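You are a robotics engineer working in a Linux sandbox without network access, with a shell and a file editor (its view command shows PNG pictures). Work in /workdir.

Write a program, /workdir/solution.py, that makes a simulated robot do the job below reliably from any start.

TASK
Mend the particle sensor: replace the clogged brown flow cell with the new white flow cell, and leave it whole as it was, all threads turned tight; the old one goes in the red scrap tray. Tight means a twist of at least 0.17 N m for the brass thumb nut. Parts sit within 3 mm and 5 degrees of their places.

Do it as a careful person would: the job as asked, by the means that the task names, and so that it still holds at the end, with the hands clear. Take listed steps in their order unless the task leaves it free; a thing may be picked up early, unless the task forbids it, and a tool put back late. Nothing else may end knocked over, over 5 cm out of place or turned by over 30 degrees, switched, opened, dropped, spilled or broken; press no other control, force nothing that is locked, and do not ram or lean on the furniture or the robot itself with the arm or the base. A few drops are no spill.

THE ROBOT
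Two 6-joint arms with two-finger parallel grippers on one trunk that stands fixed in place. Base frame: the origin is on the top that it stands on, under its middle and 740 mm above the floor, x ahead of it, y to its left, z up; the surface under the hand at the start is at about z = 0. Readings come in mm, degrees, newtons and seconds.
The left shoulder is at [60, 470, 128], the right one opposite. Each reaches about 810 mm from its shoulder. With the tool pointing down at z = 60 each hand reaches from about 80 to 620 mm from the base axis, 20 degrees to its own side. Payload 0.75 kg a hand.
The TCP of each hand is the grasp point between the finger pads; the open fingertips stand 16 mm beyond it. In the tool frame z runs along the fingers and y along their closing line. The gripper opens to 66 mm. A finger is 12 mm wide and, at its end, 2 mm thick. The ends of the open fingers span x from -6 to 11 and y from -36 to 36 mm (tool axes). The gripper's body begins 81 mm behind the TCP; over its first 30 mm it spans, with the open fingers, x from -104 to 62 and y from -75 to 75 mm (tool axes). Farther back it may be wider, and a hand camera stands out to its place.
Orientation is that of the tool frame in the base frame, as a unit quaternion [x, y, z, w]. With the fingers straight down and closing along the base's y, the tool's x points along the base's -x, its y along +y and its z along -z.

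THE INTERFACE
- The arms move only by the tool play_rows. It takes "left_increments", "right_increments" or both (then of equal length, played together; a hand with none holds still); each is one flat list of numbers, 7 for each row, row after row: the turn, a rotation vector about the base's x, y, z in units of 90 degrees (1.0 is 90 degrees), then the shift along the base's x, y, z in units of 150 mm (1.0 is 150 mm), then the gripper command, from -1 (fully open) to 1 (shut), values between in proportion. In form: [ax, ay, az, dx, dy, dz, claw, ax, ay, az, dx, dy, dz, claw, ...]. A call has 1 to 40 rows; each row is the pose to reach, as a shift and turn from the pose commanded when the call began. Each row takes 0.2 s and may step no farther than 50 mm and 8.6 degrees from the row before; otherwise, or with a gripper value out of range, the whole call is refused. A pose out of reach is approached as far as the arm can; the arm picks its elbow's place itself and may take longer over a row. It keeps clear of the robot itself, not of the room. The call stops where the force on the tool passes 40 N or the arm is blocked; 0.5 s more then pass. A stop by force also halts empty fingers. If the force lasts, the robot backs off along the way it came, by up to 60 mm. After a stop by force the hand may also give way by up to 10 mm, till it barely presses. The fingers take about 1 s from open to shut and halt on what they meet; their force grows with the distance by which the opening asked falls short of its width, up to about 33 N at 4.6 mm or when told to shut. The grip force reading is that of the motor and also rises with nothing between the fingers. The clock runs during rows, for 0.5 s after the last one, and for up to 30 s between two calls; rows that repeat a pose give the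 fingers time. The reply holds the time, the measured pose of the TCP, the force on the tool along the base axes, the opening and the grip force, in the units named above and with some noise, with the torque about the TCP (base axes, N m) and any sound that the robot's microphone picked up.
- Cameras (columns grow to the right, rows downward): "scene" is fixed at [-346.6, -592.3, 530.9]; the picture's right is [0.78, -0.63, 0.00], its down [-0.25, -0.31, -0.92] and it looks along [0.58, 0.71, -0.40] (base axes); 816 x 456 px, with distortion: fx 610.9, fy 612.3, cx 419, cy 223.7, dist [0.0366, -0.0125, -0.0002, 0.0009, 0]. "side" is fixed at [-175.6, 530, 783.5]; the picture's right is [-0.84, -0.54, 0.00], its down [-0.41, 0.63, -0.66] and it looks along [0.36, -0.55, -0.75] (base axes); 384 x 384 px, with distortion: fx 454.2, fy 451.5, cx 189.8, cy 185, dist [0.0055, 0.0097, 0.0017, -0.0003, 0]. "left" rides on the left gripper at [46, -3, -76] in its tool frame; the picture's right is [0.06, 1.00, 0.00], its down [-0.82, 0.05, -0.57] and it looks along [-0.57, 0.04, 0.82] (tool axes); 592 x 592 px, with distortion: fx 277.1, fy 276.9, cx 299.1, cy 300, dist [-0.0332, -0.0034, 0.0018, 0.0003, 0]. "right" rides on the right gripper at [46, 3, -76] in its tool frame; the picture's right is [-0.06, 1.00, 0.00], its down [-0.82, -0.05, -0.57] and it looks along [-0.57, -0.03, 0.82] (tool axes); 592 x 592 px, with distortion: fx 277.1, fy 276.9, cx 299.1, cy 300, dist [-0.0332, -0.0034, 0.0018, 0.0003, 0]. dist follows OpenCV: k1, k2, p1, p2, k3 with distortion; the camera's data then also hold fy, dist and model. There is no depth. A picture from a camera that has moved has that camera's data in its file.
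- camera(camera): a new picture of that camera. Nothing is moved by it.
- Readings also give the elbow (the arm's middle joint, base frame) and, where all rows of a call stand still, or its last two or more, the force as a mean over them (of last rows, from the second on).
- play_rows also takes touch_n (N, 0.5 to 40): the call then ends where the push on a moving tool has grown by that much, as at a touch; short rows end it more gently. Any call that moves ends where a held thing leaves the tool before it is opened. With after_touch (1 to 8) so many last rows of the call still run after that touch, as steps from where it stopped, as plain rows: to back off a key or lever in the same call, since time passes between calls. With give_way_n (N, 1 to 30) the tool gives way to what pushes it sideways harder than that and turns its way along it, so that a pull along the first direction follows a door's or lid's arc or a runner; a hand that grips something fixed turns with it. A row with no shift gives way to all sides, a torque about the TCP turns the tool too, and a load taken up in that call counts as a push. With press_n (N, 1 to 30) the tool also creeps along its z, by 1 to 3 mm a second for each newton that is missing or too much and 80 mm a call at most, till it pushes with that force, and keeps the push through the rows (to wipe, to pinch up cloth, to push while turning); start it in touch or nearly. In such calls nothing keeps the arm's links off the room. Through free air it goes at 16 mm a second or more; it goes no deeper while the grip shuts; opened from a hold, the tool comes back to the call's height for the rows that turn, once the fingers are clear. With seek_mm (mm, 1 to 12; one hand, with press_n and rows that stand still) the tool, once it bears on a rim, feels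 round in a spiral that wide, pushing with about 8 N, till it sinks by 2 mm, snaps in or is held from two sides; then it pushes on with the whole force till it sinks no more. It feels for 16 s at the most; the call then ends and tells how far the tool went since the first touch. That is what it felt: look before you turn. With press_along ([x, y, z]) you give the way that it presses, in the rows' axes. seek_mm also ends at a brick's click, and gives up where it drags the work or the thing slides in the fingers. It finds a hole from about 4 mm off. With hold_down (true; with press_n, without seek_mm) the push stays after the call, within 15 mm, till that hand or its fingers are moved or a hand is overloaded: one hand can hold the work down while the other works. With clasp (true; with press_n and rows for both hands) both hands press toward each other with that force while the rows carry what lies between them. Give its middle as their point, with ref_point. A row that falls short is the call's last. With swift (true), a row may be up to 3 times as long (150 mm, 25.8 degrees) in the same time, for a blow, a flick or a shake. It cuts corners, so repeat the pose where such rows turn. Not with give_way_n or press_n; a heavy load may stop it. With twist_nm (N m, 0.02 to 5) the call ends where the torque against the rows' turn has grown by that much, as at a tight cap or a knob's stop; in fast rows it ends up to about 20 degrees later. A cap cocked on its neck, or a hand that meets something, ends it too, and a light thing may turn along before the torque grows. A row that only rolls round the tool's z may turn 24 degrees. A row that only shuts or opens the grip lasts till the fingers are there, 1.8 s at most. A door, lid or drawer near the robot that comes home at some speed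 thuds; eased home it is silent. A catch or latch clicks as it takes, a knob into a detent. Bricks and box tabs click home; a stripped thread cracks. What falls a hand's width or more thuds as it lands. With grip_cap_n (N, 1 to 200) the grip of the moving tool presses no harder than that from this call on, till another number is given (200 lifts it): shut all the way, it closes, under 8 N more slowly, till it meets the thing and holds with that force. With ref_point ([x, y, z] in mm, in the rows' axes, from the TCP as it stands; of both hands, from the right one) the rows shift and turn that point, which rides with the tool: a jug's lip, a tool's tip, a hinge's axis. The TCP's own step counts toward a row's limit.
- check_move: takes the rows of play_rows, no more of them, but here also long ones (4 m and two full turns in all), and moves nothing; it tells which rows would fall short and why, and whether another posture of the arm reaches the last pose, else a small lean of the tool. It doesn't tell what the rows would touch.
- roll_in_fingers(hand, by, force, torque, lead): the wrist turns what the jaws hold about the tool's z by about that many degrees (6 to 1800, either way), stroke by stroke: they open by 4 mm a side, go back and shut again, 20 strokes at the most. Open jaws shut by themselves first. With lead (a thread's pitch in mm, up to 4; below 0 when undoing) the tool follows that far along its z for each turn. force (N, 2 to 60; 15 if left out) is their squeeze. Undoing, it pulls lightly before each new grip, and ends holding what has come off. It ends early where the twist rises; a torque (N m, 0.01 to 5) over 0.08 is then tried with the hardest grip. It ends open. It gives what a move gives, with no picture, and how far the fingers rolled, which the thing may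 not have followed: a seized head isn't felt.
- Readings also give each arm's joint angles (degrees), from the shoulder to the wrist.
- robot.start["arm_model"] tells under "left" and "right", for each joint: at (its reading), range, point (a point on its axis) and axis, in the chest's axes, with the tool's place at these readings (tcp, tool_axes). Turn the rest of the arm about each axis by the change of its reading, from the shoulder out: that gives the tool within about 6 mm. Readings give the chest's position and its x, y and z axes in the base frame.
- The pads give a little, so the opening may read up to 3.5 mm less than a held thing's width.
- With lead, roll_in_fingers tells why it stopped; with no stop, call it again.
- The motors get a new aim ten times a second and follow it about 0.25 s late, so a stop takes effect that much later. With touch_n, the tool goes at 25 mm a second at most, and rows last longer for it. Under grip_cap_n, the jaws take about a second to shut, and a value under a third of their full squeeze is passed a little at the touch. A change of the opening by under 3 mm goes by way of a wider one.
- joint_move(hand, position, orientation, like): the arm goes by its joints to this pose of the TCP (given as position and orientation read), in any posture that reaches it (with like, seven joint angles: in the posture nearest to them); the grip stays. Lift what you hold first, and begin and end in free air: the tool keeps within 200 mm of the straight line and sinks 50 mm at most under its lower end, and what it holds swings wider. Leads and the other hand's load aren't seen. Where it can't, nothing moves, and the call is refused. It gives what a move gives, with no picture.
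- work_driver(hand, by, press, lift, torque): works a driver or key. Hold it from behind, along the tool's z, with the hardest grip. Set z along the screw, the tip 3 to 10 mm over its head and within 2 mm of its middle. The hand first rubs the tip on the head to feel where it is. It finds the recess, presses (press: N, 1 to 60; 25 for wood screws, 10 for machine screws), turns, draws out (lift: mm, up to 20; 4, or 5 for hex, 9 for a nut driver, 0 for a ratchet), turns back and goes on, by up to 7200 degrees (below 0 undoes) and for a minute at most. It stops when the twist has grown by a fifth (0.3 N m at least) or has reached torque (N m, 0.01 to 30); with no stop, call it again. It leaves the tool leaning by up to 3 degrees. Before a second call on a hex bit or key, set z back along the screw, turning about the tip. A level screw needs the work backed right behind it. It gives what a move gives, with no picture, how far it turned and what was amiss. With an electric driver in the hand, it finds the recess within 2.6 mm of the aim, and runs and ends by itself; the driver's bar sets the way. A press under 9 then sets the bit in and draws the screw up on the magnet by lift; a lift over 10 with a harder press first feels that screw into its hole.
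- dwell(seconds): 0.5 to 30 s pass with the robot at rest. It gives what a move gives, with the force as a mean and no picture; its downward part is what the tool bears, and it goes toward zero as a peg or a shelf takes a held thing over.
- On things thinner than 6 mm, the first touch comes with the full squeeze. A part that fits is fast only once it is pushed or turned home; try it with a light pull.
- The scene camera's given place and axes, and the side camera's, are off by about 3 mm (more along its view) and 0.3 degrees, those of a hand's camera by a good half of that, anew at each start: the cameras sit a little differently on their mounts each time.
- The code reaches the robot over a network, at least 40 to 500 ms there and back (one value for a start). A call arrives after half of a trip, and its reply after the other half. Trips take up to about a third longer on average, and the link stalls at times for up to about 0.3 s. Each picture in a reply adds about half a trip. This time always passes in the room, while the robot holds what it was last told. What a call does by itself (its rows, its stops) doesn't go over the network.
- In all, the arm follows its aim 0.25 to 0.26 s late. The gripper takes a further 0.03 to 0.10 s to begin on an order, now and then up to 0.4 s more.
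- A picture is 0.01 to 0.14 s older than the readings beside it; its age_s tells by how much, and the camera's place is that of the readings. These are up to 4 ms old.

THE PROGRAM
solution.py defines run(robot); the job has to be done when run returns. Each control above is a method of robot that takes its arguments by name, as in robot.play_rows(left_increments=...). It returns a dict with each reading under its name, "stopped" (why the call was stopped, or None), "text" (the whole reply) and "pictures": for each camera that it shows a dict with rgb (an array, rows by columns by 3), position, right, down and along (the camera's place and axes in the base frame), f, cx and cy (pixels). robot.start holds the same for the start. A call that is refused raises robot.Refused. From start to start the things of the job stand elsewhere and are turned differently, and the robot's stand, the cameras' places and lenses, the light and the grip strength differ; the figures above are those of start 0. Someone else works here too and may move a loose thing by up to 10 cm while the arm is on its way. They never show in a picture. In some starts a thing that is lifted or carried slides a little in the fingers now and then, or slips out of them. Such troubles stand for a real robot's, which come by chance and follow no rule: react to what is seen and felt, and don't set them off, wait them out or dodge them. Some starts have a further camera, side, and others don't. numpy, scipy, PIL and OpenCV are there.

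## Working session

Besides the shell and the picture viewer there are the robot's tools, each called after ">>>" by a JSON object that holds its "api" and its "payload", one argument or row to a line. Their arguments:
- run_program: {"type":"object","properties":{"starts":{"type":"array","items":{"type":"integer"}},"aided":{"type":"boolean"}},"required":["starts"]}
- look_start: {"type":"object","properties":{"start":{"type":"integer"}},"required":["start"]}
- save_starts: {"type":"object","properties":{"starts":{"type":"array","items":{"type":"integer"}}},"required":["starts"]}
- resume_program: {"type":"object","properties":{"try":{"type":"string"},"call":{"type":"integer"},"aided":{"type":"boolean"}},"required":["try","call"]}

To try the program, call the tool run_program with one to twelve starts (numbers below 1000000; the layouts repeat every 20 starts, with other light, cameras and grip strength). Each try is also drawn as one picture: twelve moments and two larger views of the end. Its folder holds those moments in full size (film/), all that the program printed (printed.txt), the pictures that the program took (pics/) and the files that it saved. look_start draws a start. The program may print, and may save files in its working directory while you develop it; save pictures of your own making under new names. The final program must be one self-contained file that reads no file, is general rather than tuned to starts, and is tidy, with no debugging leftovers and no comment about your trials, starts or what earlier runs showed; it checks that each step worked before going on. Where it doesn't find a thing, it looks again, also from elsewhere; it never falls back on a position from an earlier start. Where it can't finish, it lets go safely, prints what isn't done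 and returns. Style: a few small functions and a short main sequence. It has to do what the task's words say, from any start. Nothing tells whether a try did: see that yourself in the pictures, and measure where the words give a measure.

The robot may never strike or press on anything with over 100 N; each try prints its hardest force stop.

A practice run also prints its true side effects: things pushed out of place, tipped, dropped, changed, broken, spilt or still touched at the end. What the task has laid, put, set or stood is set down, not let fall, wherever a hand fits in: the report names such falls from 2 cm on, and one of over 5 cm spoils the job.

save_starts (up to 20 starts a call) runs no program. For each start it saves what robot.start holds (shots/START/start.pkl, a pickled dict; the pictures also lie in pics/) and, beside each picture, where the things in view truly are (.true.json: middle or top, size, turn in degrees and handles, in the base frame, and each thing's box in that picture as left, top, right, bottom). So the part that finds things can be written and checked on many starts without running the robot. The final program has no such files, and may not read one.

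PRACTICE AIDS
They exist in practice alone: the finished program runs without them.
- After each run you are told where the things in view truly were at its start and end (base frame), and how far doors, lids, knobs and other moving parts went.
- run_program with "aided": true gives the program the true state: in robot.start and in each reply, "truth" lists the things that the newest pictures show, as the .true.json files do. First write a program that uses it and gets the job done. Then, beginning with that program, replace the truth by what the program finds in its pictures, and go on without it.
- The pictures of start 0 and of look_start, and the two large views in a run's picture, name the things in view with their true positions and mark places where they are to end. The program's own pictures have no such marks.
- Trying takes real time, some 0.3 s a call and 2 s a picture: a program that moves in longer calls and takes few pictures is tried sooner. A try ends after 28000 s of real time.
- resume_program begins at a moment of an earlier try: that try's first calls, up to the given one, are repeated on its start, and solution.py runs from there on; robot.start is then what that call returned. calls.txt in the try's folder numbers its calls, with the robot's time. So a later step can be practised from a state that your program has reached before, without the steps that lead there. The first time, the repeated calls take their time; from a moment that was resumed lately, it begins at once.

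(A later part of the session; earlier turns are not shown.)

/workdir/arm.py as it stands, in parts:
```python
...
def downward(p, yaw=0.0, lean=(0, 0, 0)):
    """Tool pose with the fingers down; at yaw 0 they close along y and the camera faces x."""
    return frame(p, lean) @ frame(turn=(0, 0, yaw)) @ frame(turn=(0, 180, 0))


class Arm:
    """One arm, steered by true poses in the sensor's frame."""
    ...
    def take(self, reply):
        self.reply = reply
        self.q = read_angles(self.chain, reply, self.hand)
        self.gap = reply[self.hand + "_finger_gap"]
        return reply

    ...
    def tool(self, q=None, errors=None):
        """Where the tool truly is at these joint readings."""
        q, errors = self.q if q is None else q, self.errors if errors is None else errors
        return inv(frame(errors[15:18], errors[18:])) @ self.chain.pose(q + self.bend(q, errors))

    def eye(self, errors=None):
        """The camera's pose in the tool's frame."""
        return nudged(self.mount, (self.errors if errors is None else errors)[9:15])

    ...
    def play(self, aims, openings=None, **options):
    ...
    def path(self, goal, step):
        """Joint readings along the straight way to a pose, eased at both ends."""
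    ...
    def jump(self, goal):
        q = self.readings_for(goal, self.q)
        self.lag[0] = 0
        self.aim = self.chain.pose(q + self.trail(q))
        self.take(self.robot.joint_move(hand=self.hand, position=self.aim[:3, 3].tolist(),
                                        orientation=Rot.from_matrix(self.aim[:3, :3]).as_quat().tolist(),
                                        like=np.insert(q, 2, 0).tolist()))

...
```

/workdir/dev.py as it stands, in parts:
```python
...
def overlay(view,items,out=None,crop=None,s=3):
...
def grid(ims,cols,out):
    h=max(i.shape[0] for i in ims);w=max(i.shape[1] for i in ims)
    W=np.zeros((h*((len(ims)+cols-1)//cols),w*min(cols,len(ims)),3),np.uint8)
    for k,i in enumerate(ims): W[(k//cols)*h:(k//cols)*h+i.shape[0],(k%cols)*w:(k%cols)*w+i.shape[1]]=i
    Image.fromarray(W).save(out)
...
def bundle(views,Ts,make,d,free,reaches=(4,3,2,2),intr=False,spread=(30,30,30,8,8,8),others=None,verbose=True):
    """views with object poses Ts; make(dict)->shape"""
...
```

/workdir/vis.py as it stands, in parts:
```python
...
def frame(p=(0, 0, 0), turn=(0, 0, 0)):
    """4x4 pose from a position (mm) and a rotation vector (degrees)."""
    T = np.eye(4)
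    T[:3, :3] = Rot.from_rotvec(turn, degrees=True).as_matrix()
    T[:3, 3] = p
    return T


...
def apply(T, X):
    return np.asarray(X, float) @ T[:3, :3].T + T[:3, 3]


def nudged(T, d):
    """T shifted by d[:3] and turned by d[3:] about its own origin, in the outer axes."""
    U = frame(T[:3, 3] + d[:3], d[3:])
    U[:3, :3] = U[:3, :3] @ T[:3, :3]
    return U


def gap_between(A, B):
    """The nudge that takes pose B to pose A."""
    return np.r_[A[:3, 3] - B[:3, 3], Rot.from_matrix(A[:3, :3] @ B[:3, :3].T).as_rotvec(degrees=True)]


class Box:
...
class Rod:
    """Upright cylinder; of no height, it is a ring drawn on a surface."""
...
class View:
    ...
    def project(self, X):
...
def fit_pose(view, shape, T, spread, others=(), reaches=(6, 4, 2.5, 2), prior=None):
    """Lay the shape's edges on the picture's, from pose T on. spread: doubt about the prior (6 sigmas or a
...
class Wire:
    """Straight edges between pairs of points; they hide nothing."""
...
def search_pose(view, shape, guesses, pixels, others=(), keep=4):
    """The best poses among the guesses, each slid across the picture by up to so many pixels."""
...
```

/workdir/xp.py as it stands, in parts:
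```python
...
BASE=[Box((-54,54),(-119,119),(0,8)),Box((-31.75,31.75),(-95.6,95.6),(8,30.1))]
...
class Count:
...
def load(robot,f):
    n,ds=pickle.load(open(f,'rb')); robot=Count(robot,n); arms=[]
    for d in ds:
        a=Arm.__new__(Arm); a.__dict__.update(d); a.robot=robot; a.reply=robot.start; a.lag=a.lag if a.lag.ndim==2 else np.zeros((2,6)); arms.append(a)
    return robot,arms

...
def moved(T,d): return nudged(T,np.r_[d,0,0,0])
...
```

View /workdir/v/m.png

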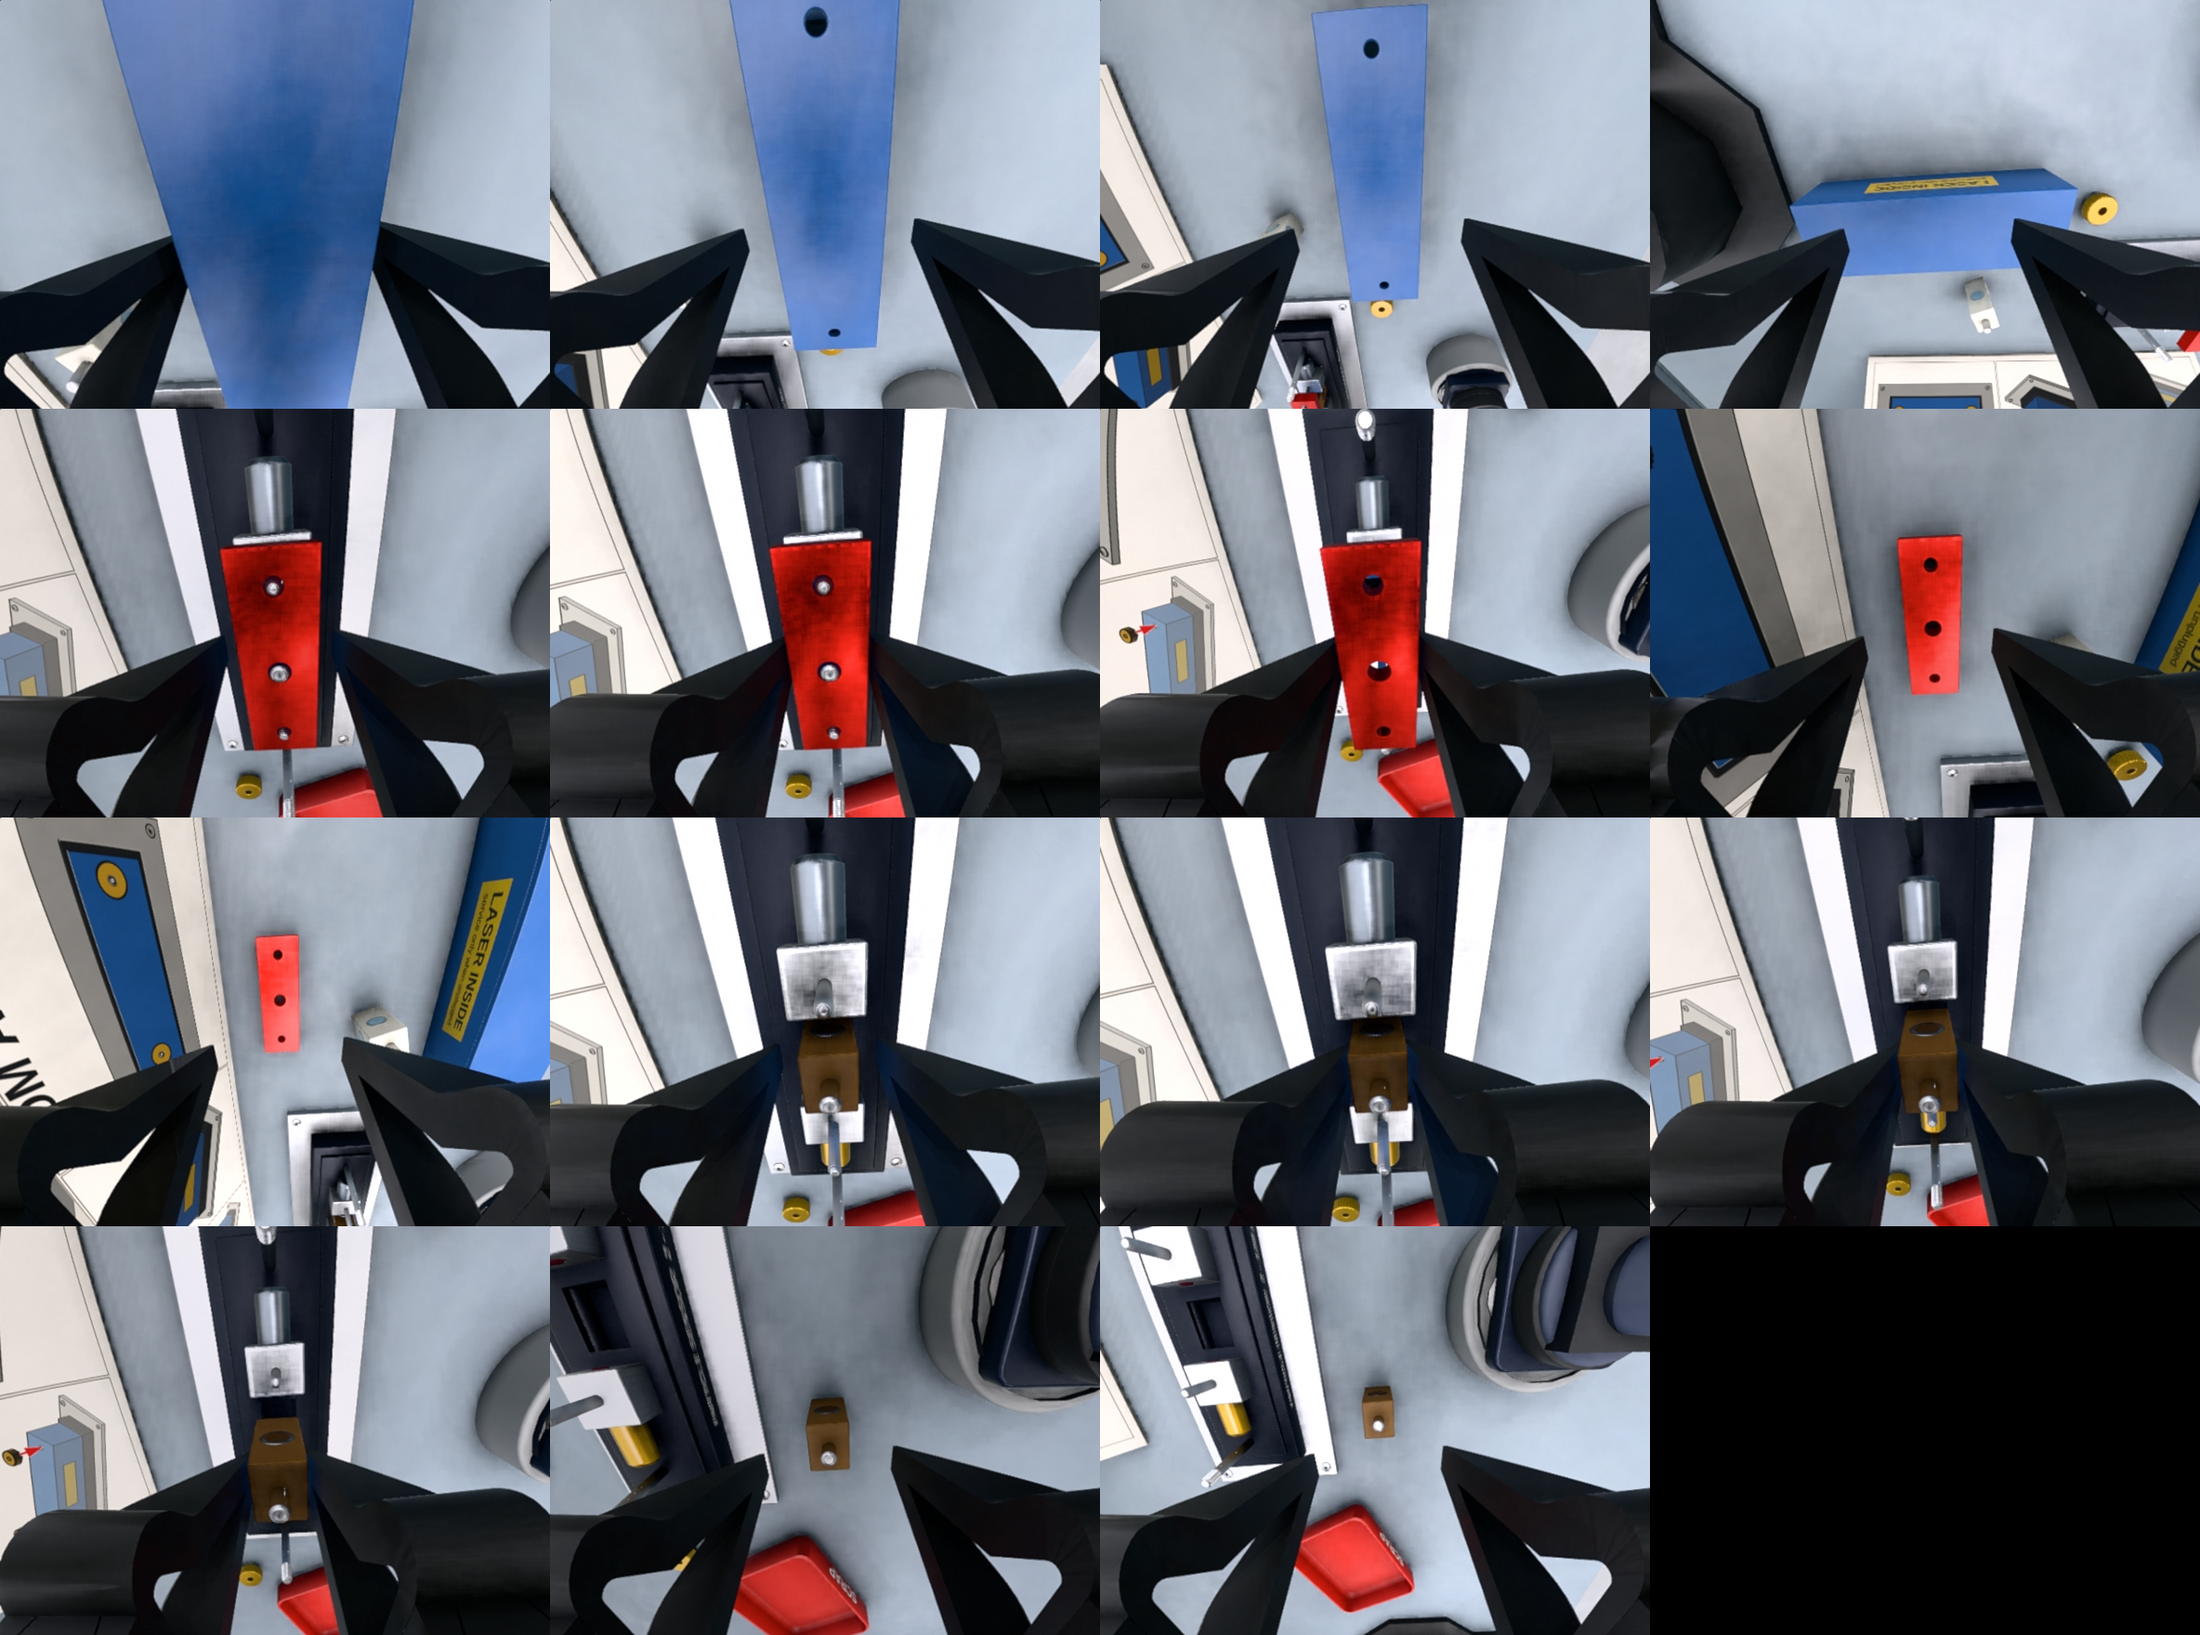

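```bash
cd /workdir; grep -v "play_rows$\|camera$" runs/011_start0/calls.txt | head; cat > t6.py <<'EOF'
from dev import *
from xp import *
V=pickle.load(open('runs/011_start0/views.pkl','rb'))
def inner(d):
    return [Box((-d['px'],d['px']),(-d['py'],d['py']),(0,8)),Box((-d['bx'],d['bx']),(-d['by'],d['by']),(8,30)),
     *[Box((-d['kx'],d['kx']),sorted((s*d['k0'],s*d['k1'])),(33,d['kz'])) for s in(-1,1)],
     *[Rod(0,s*d['py_'],d['pr'],(d['kz'],d['pz'])) for s in(-1,1)],
     *[Rod(0,s*d['sy'],d['sr'],(33,d['sz'])) for s in(-1,1)]]
d=dict(px=54,py=119,bx=31.75,by=95.6,kx=13,k0=17,k1=41,kz=57,py_=30,pr=2,pz=80,sy=74,sr=3,sz=96)
if __name__=='__main__':
    vs=[v for v in V if v.tag=='empty']
    Ts=[fit_pose(v,BASE,np.eye(4),[10,10,10,3,3,3])[0] for v in vs]
    grid([overlay(v,[(inner(d),T)],crop=(90,20,510,420),s=2) for v,T in list(zip(vs,Ts))[::2]][:4],2,'v/m.png')
EOF
python3 t6.py
```

```text
1 1.7 s joint_move
2 3.1 s joint_move
45 66.9 s joint_move
```

View /workdir/v/m.png

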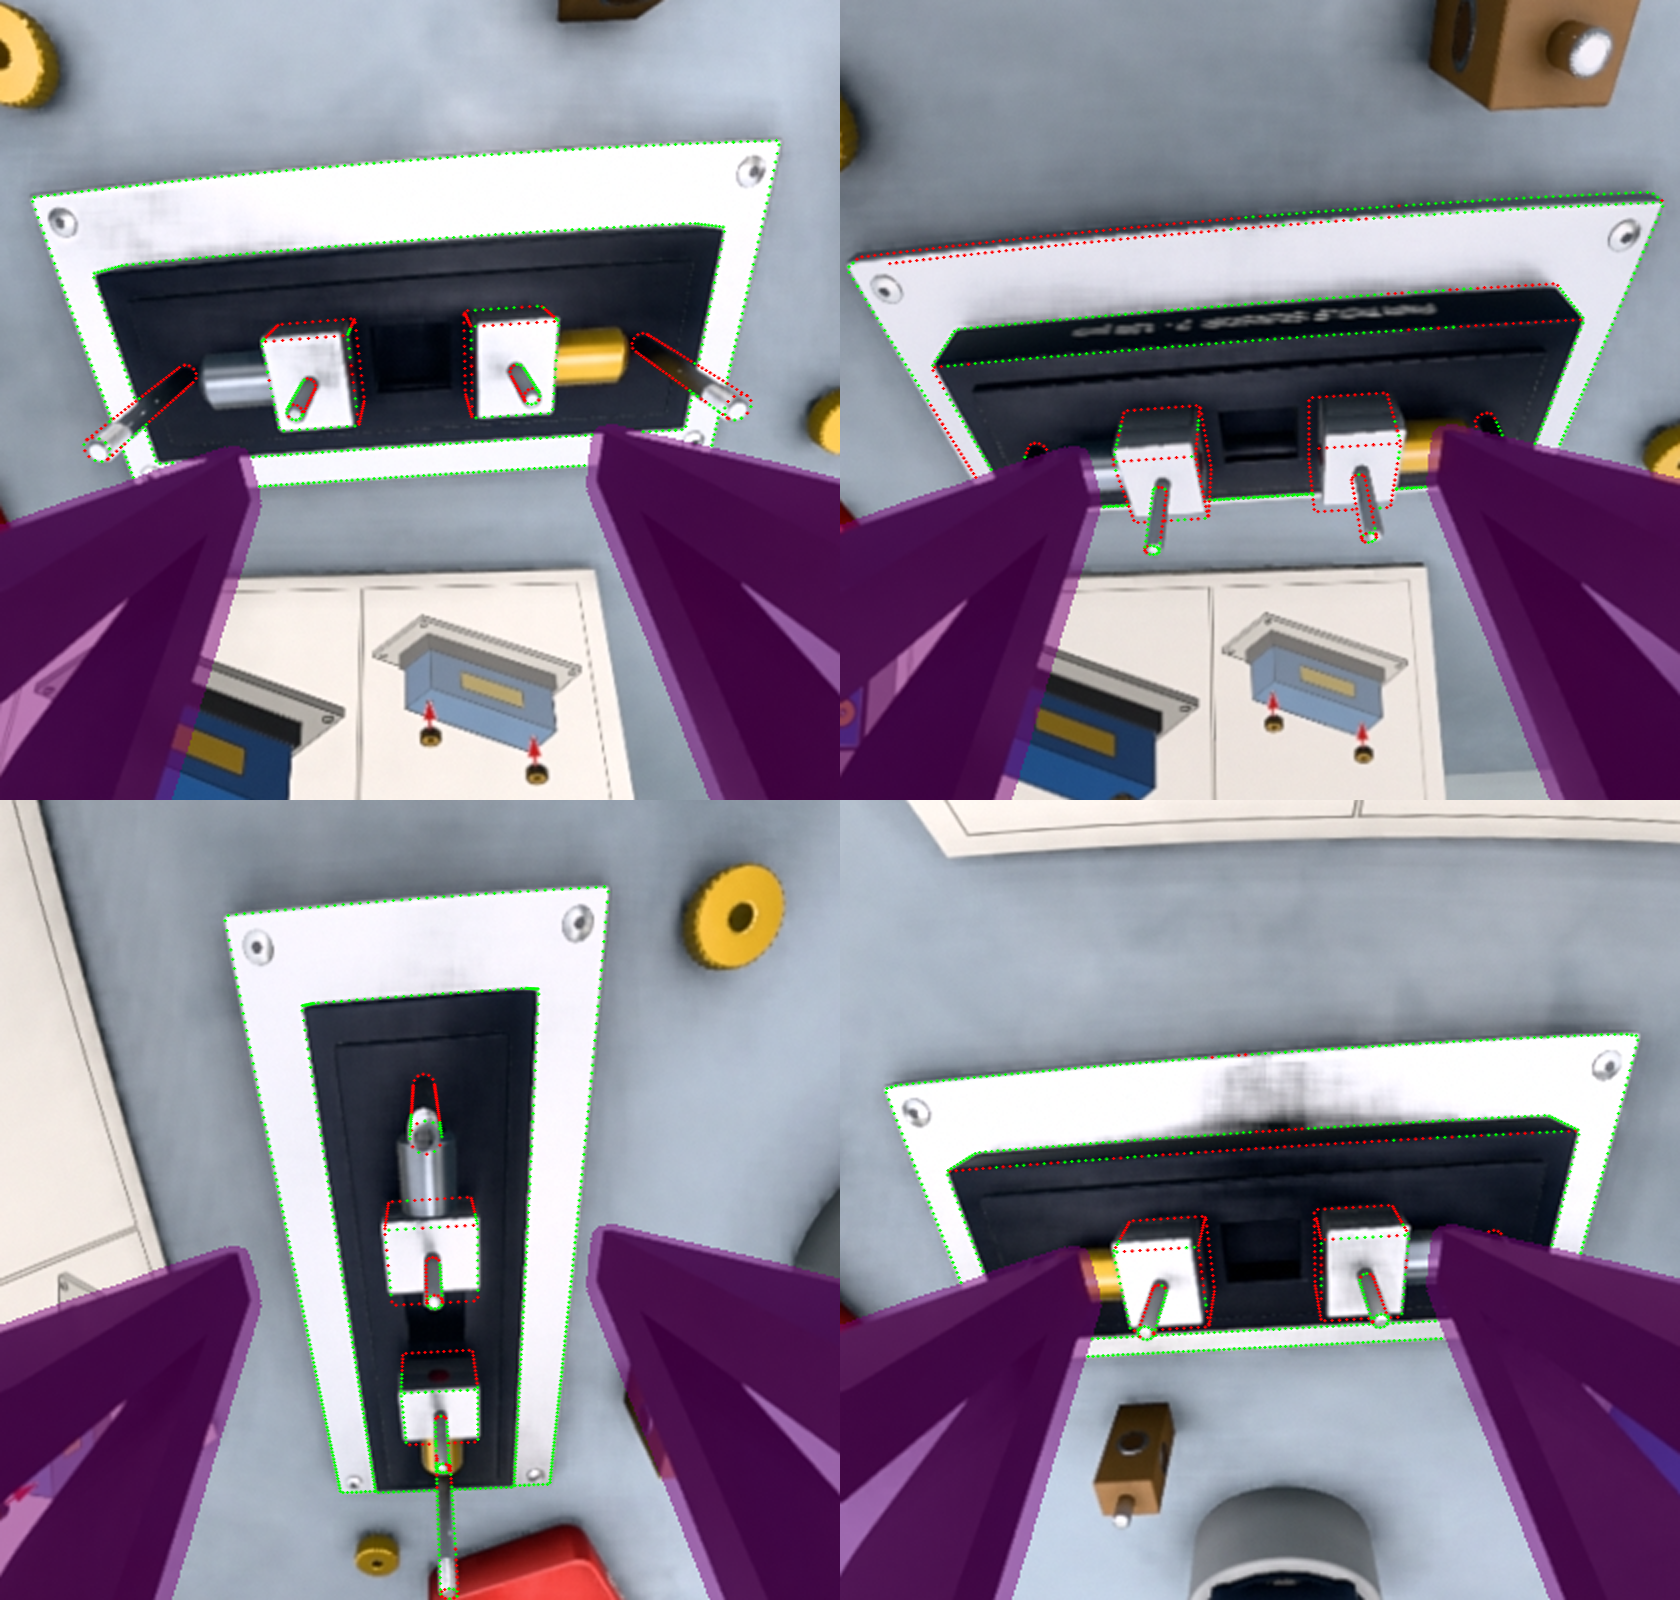

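```bash
cd /workdir; cat > t7.py <<'EOF'
from t6 import *
def ring(x,y,z,w=1): return Wire([(-x,-y,z),(x,-y,z)]),Wire([(-x,y,z),(x,y,z)]),Wire([(-x,-y,z),(-x,y,z)]),Wire([(x,-y,z),(x,y,z)])
def make(d,mode):
    S=inner(d)
    for b in S[2:4]: b.lo[2]=d['kz']-.01
    if mode=='bar': S=S[:4]+S[6:]+[Box((-d['rx'],d['rx']),(-d['ry'],d['ry']),(68,d['rz']))]
    if mode=='cell': S+=[Box((-d['cx'],d['cx']),(-d['cy'],d['cy']),(33,d['cz'])),Rod(0,0,d['nr'],(d['cz'],d['nz']))]
    return S
d.update(k0=18.5,kz=55,rx=14,ry=41,rz=78,cx=10,cy=12,cz=68,nr=3,nz=80)
vs=[v for v in V if v.tag=='empty' or v.tag=='with cell']
Ts=[fit_pose(v,make(d,''),np.eye(4),[10,10,10,3,3,3])[0] for v in vs]
d,Ts=bundle(vs,Ts,lambda d:make(d,''),d,['px','py','bx','kx','k0','k1','kz','py_','pr','pz','sy','sr','sz'],reaches=(5,3,2,2))
for v,T in zip(vs,Ts): print(gap_between(inv(T)@v.tool,v.tool))
ims=[]
for v,T in list(zip(vs,Ts))[9:]:
    # top view of the platform at z=33
    xs,ys=np.meshgrid(np.arange(-35,35,.1),np.arange(-100,20,.1),indexing='ij')
    for z in (33,):
        uv=v.project(apply(T,np.c_[xs.ravel(),ys.ravel(),np.full(xs.size,z)])).reshape(*xs.shape,2).astype(np.float32)
        im=cv2.remap(v.rgb,uv[...,0],uv[...,1],cv2.INTER_CUBIC); im=np.clip(im.astype(float)*4,0,255).astype(np.uint8)
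        for x in (-20,-10,0,10,20): im[(x+35)*10,::6]=(255,0,0)
        for y in (-90,-80,-12,0,12): im[::6,(y+100)*10]=(255,0,0)
        ims.append(im[::1,::1])
grid([cv2.resize(ims[i],None,fx=.8,fy=.8) for i in (0,1,2,4,6,7)],2,'v/m.png')
pickle.dump(d,open('v/d.pkl','wb'))
vs=[v for v in V if v.tag=='with cell']
d,_=bundle(vs,Ts[:9],lambda d:make(d,'cell'),d,['cx','cy','cz','nr','nz'],reaches=(3,2))
vs=[v for v in V if v.tag=='with bar']
Ts=[fit_pose(v,make(d,'bar'),np.eye(4),[10,10,10,3,3,3])[0] for v in vs]
d,_=bundle(vs,Ts,lambda d:make(d,'bar'),d,['rx','ry','rz'],reaches=(3,2))
vs=[V[i] for i in (20,21,19,18)]
def bar(d): return [Box((-d['rx'],d['rx']),(-d['ry'],d['ry']),(0,10)),Rod(0,0,d['h0'],(10,10)),Rod(0,d['hy'],d['h1'],(10,10)),Rod(0,-d['hy'],d['h1'],(10,10))]
d.update(h0=4,h1=3,hy=30)
Ts=[fit_pose(v,bar(d),search_pose(v,bar(d),[T],24)[0],[10,10,10,5,5,5])[0] for v,T in zip(vs,[frame([56,-230,3]),frame([56,-230,3]),frame([0,-2,113]),frame([0,0,84])])]
d,Ts=bundle(vs,Ts,bar,d,['rx','h0','h1','hy'],reaches=(3,2,2))
vs=[V[i] for i in (1,2,3)]
def hood(d): return [Box((-d['hx'],d['hx']),(-90,90),(0,58)),Rod(0,d['oy'],d['o'],(58,58)),Rod(0,-d['oy'],d['o'],(58,58))]
d.update(hx=28,o=4,oy=74)
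Ts=[fit_pose(v,hood(d),search_pose(v,hood(d),[frame([-95,-249,4])],24)[0],[10,10,10,5,5,5])[0] for v in vs]
d,Ts=bundle(vs,Ts,hood,d,['hx','o','oy'],reaches=(3,2,2))
for T in Ts: print(gap_between(T,np.eye(4)))
EOF
python3 t7.py
```

```text
reach 5 med 0.199 {'px': 54.1, 'py': 119.21, 'bx': 31.64, 'kx': 13.61, 'k0': 19.4, 'k1': 41.55, 'kz': 54.08, 'py_': 30.06, 'pr': 2.37, 'pz': 80.66, 'sy': 73.99, 'sr': 2.74, 'sz': 95.95} 
reach 3 med 0.165 {'px': 54.14, 'py': 119.25, 'bx': 31.63, 'kx': 13.63, 'k0': 19.4, 'k1': 41.54, 'kz': 54.14, 'py_': 30.02, 'pr': 2.43, 'pz': 80.2, 'sy': 73.9, 'sr': 2.77, 'sz': 95.86} 
reach 2 med 0.15 {'px': 54.17, 'py': 119.27, 'bx': 31.64, 'kx': 13.64, 'k0': 19.39, 'k1': 41.54, 'kz': 54.19, 'py_': 30.0, 'pr': 2.45, 'pz': 80.13, 'sy': 73.85, 'sr': 2.78, 'sz': 95.9} 
reach 2 med 0.148 {'px': 54.18, 'py': 119.27, 'bx': 31.64, 'kx': 13.64, 'k0': 19.39, 'k1': 41.54, 'kz': 54.19, 'py_': 30.0, 'pr': 2.45, 'pz': 80.11, 'sy': 73.85, 'sr': 2.79, 'sz': 95.88} 
sd [0.01 0.01 0.01 0.01 0.01 0.01 0.03 0.01 0.01 0.04 0.02 0.01 0.04]
[-0.18 -0.23  0.83 -0.02  0.18 -0.04]
[-0.47 -0.2   0.95  0.02  0.22  0.01]
[-1.19  0.09  0.82  0.11  0.31 -0.06]
[ 0.36  0.05  0.9  -0.12  0.23  0.  ]
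[ 0.45  0.03  0.32 -0.01  0.15  0.05]
[ 0.56  0.22  0.61 -0.02 -0.03  0.08]
[ 0.48 -0.24  0.51  0.17  0.07 -0.03]
[ 0.13 -0.37  0.43  0.1   0.09  0.01]
[-0.3  -0.6   0.91  0.15  0.27  0.02]
[ 0.12 -0.03  0.68  0.    0.23 -0.05]
[-0.22 -0.17  0.77  0.02  0.22 -0.  ]
[-1.42  0.22  0.75  0.09 -0.   -0.16]
[ 0.3   0.23  0.64 -0.12  0.22 -0.02]
[ 0.58 -0.1   0.34 -0.1   0.09  0.05]
[ 0.49 -0.08  0.6   0.   -0.06  0.07]
[ 0.64 -0.23  0.45  0.2   0.07 -0.03]
[ 0.32 -0.29  0.54  0.13  0.08  0.04]
[-0.6  -0.37  1.1   0.15  0.3   0.02]
reach 3 med 0.171 {'cx': 9.75, 'cy': 11.77, 'cz': 68.14, 'nr': 2.99, 'nz': 79.91} 
reach 2 med 0.162 {'cx': 9.71, 'cy': 11.76, 'cz': 68.13, 'nr': 2.99, 'nz': 79.92} 
sd [0.02 0.01 0.03 0.02 0.05]
reach 3 med 0.177 {'rx': 13.82, 'ry': 40.83, 'rz': 78.47} 
reach 2 med 0.163 {'rx': 13.82, 'ry': 40.81, 'rz': 78.5} 
sd [0.01 0.01 0.02]
reach 3 med 0.173 {'rx': 13.84, 'h0': 4.31, 'h1': 3.08, 'hy': 29.93} 
reach 2 med 0.149 {'rx': 13.83, 'h0': 4.32, 'h1': 3.07, 'hy': 29.92} 
reach 2 med 0.146 {'rx': 13.83, 'h0': 4.32, 'h1': 3.07, 'hy': 29.92} 
sd [0.01 0.01 0.01 0.01]
reach 3 med 0.094 {'hx': 27.88, 'o': 7.95, 'oy': 67.8} 
reach 2 med 0.087 {'hx': 27.88, 'o': 8.12, 'oy': 67.74} 
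reach 2 med 0.089 {'hx': 27.88, 'o': 8.15, 'oy': 67.57} 
sd [0.02 0.07 0.28]
[ -95.28 -268.28   -1.54    0.42    0.35   -0.21]
[ -95.34 -260.93   -2.11    1.79   -0.17   -0.36]
[ -94.13 -248.22   -2.52    0.43    0.14   -0.19]
```

View /workdir/v/m.png

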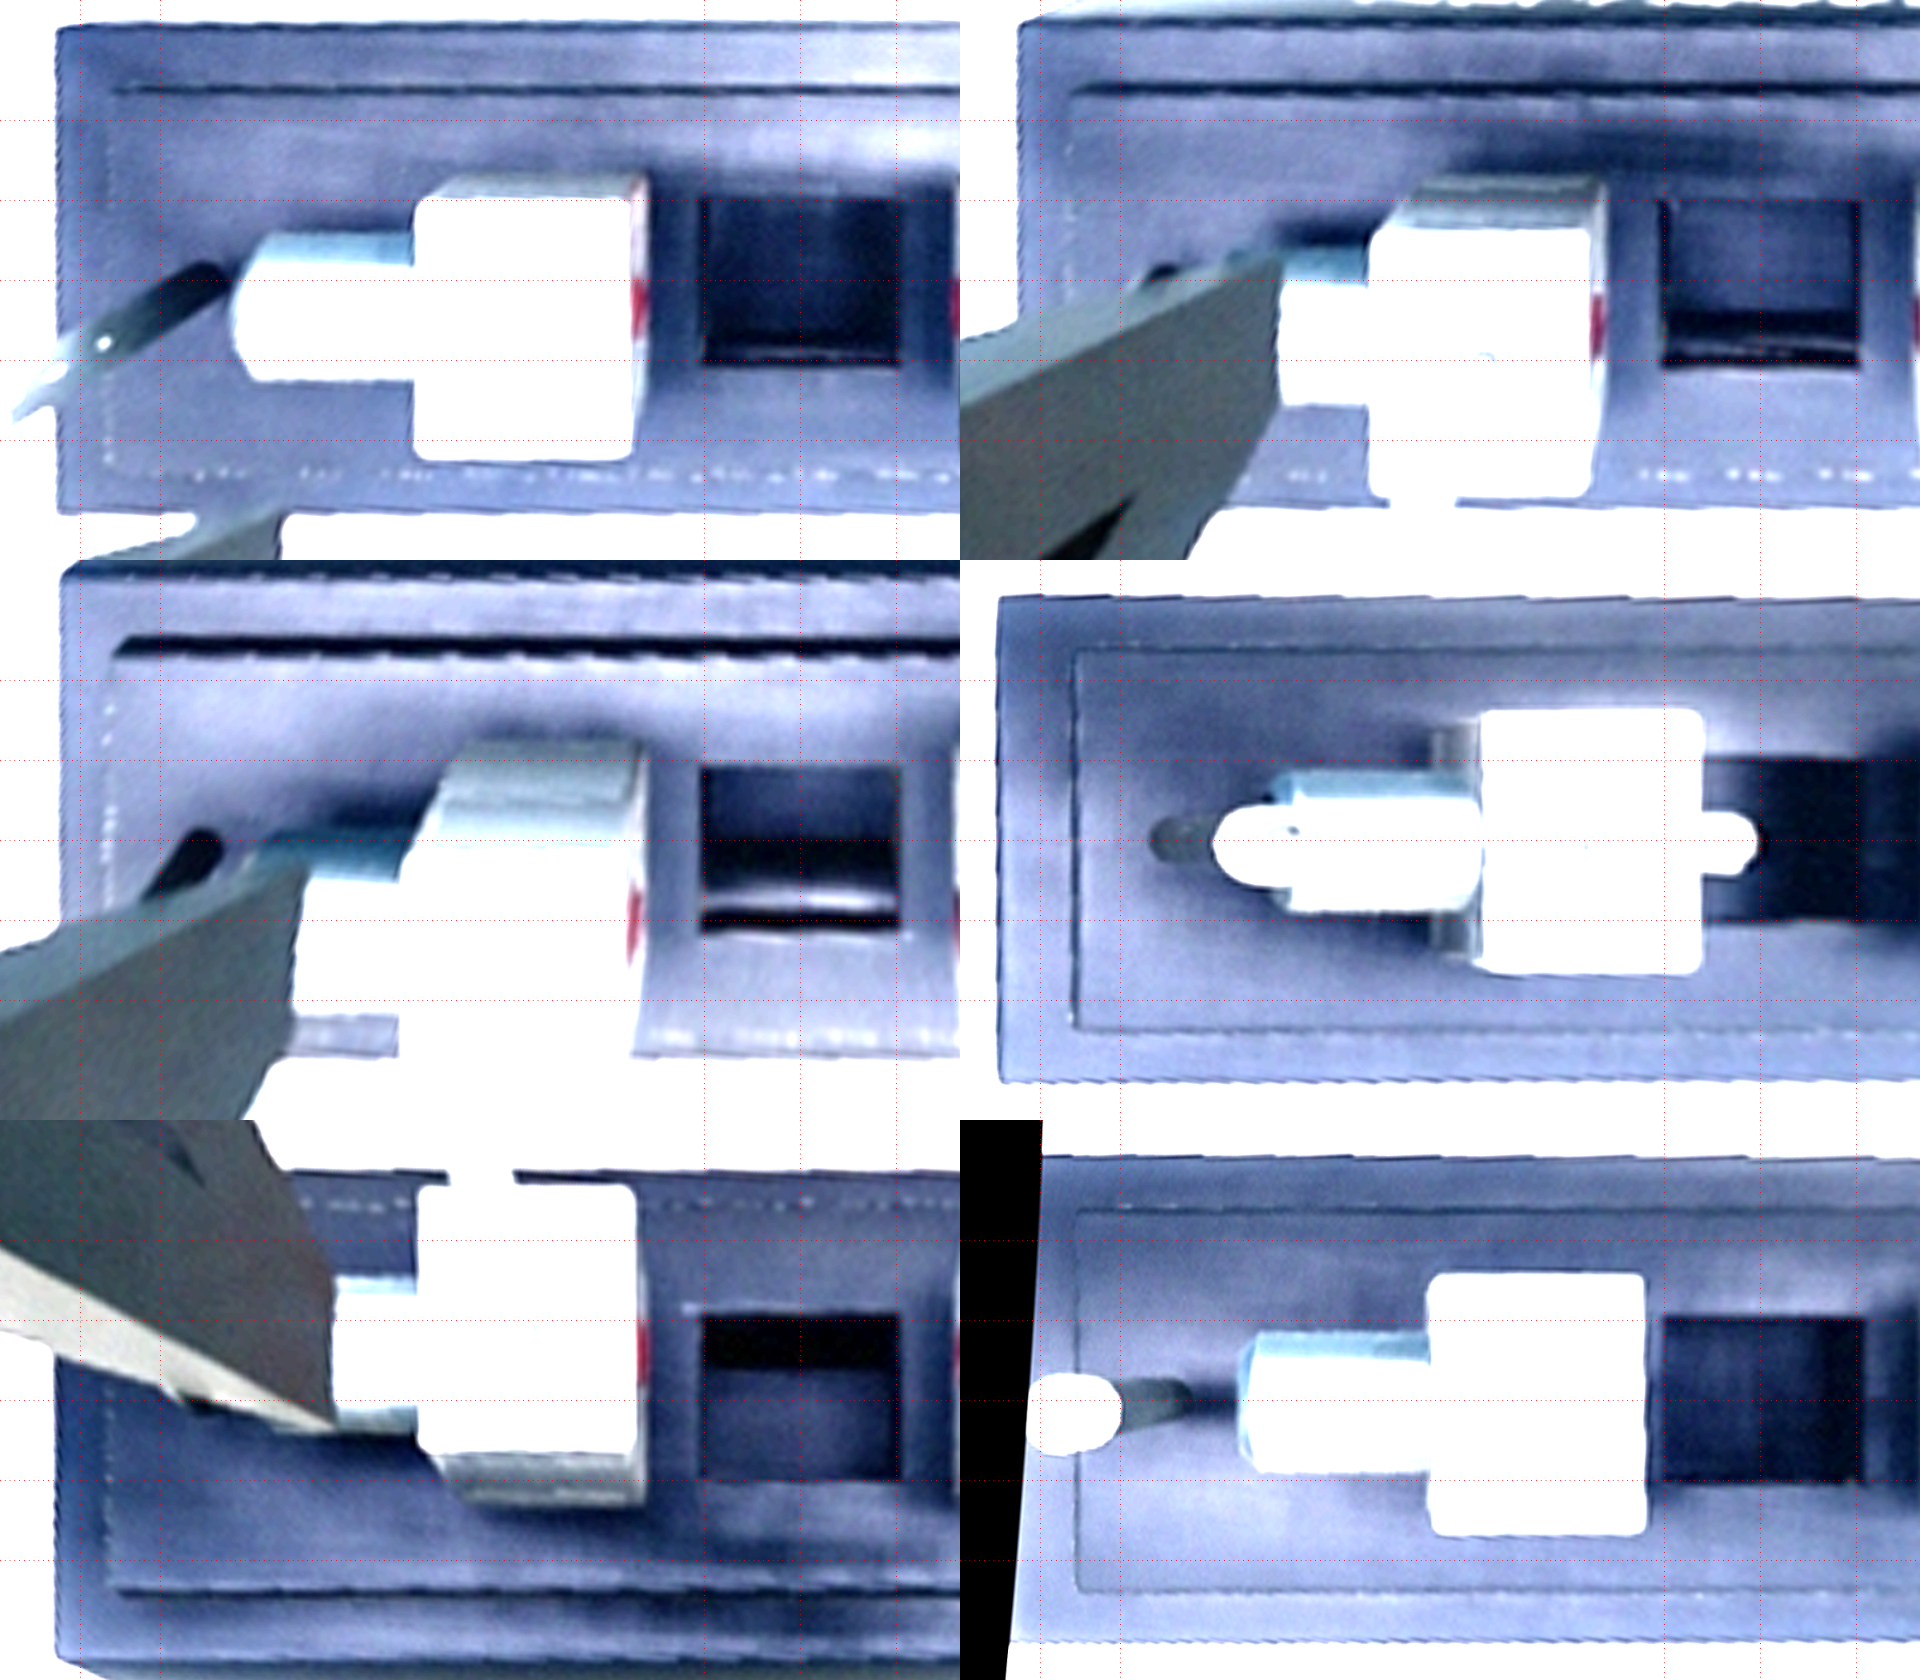

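```bash
cd /workdir; cat > solution.py <<'EOF'
import sys; sys.path.insert(0,'/workdir')
from xp import *
def run(robot):
    robot=Count(robot); t0=time.time(); print('real',t0)
    a=Arm(robot,'right'); L=Arm(robot,'left'); L.jump(downward([200,330,290]))
    a.jump(downward([195,-50,200])); c=a.chain
    a.take(robot.dwell(seconds=10))
    log=[]
    def show(t):
        r=a.reply; log.append((t,a.q,a.aim,r.get('right_mean force'),r['right_ft_force'],r['right_wrist_torque'],r['clock']))
        print(t,a.tool()[:3,3]-[195,-50,200],r.get('right_mean force'),r['clock'])
    A=a.aim.copy()
    for d in (0,.01,.1,.5,1.5):
        for k in range(8):
            B=moved(A,[0,0,d*(k%2)]); a.play([B]*6); show('z%g'%d)
    for k in range(6):
        a.play([moved(A,[0,0,.05*j]) for j in (*range(1,11),*range(9,-1,-1),0,0,0,0,0)]); show('fine')
    for k in range(6):
        a.play([A@frame(turn=(0,0,5*(1-k%2)))]*6); show('roll')
    for k in range(6):
        a.play([nudged(A,np.array([0,0,0,.1*(1-k%2),0,0]))]*6); show('tilt')
    pickle.dump(log,open('log.pkl','wb')); print('real',time.time(),time.time()-t0)
EOF
```

```text
(no output)
```

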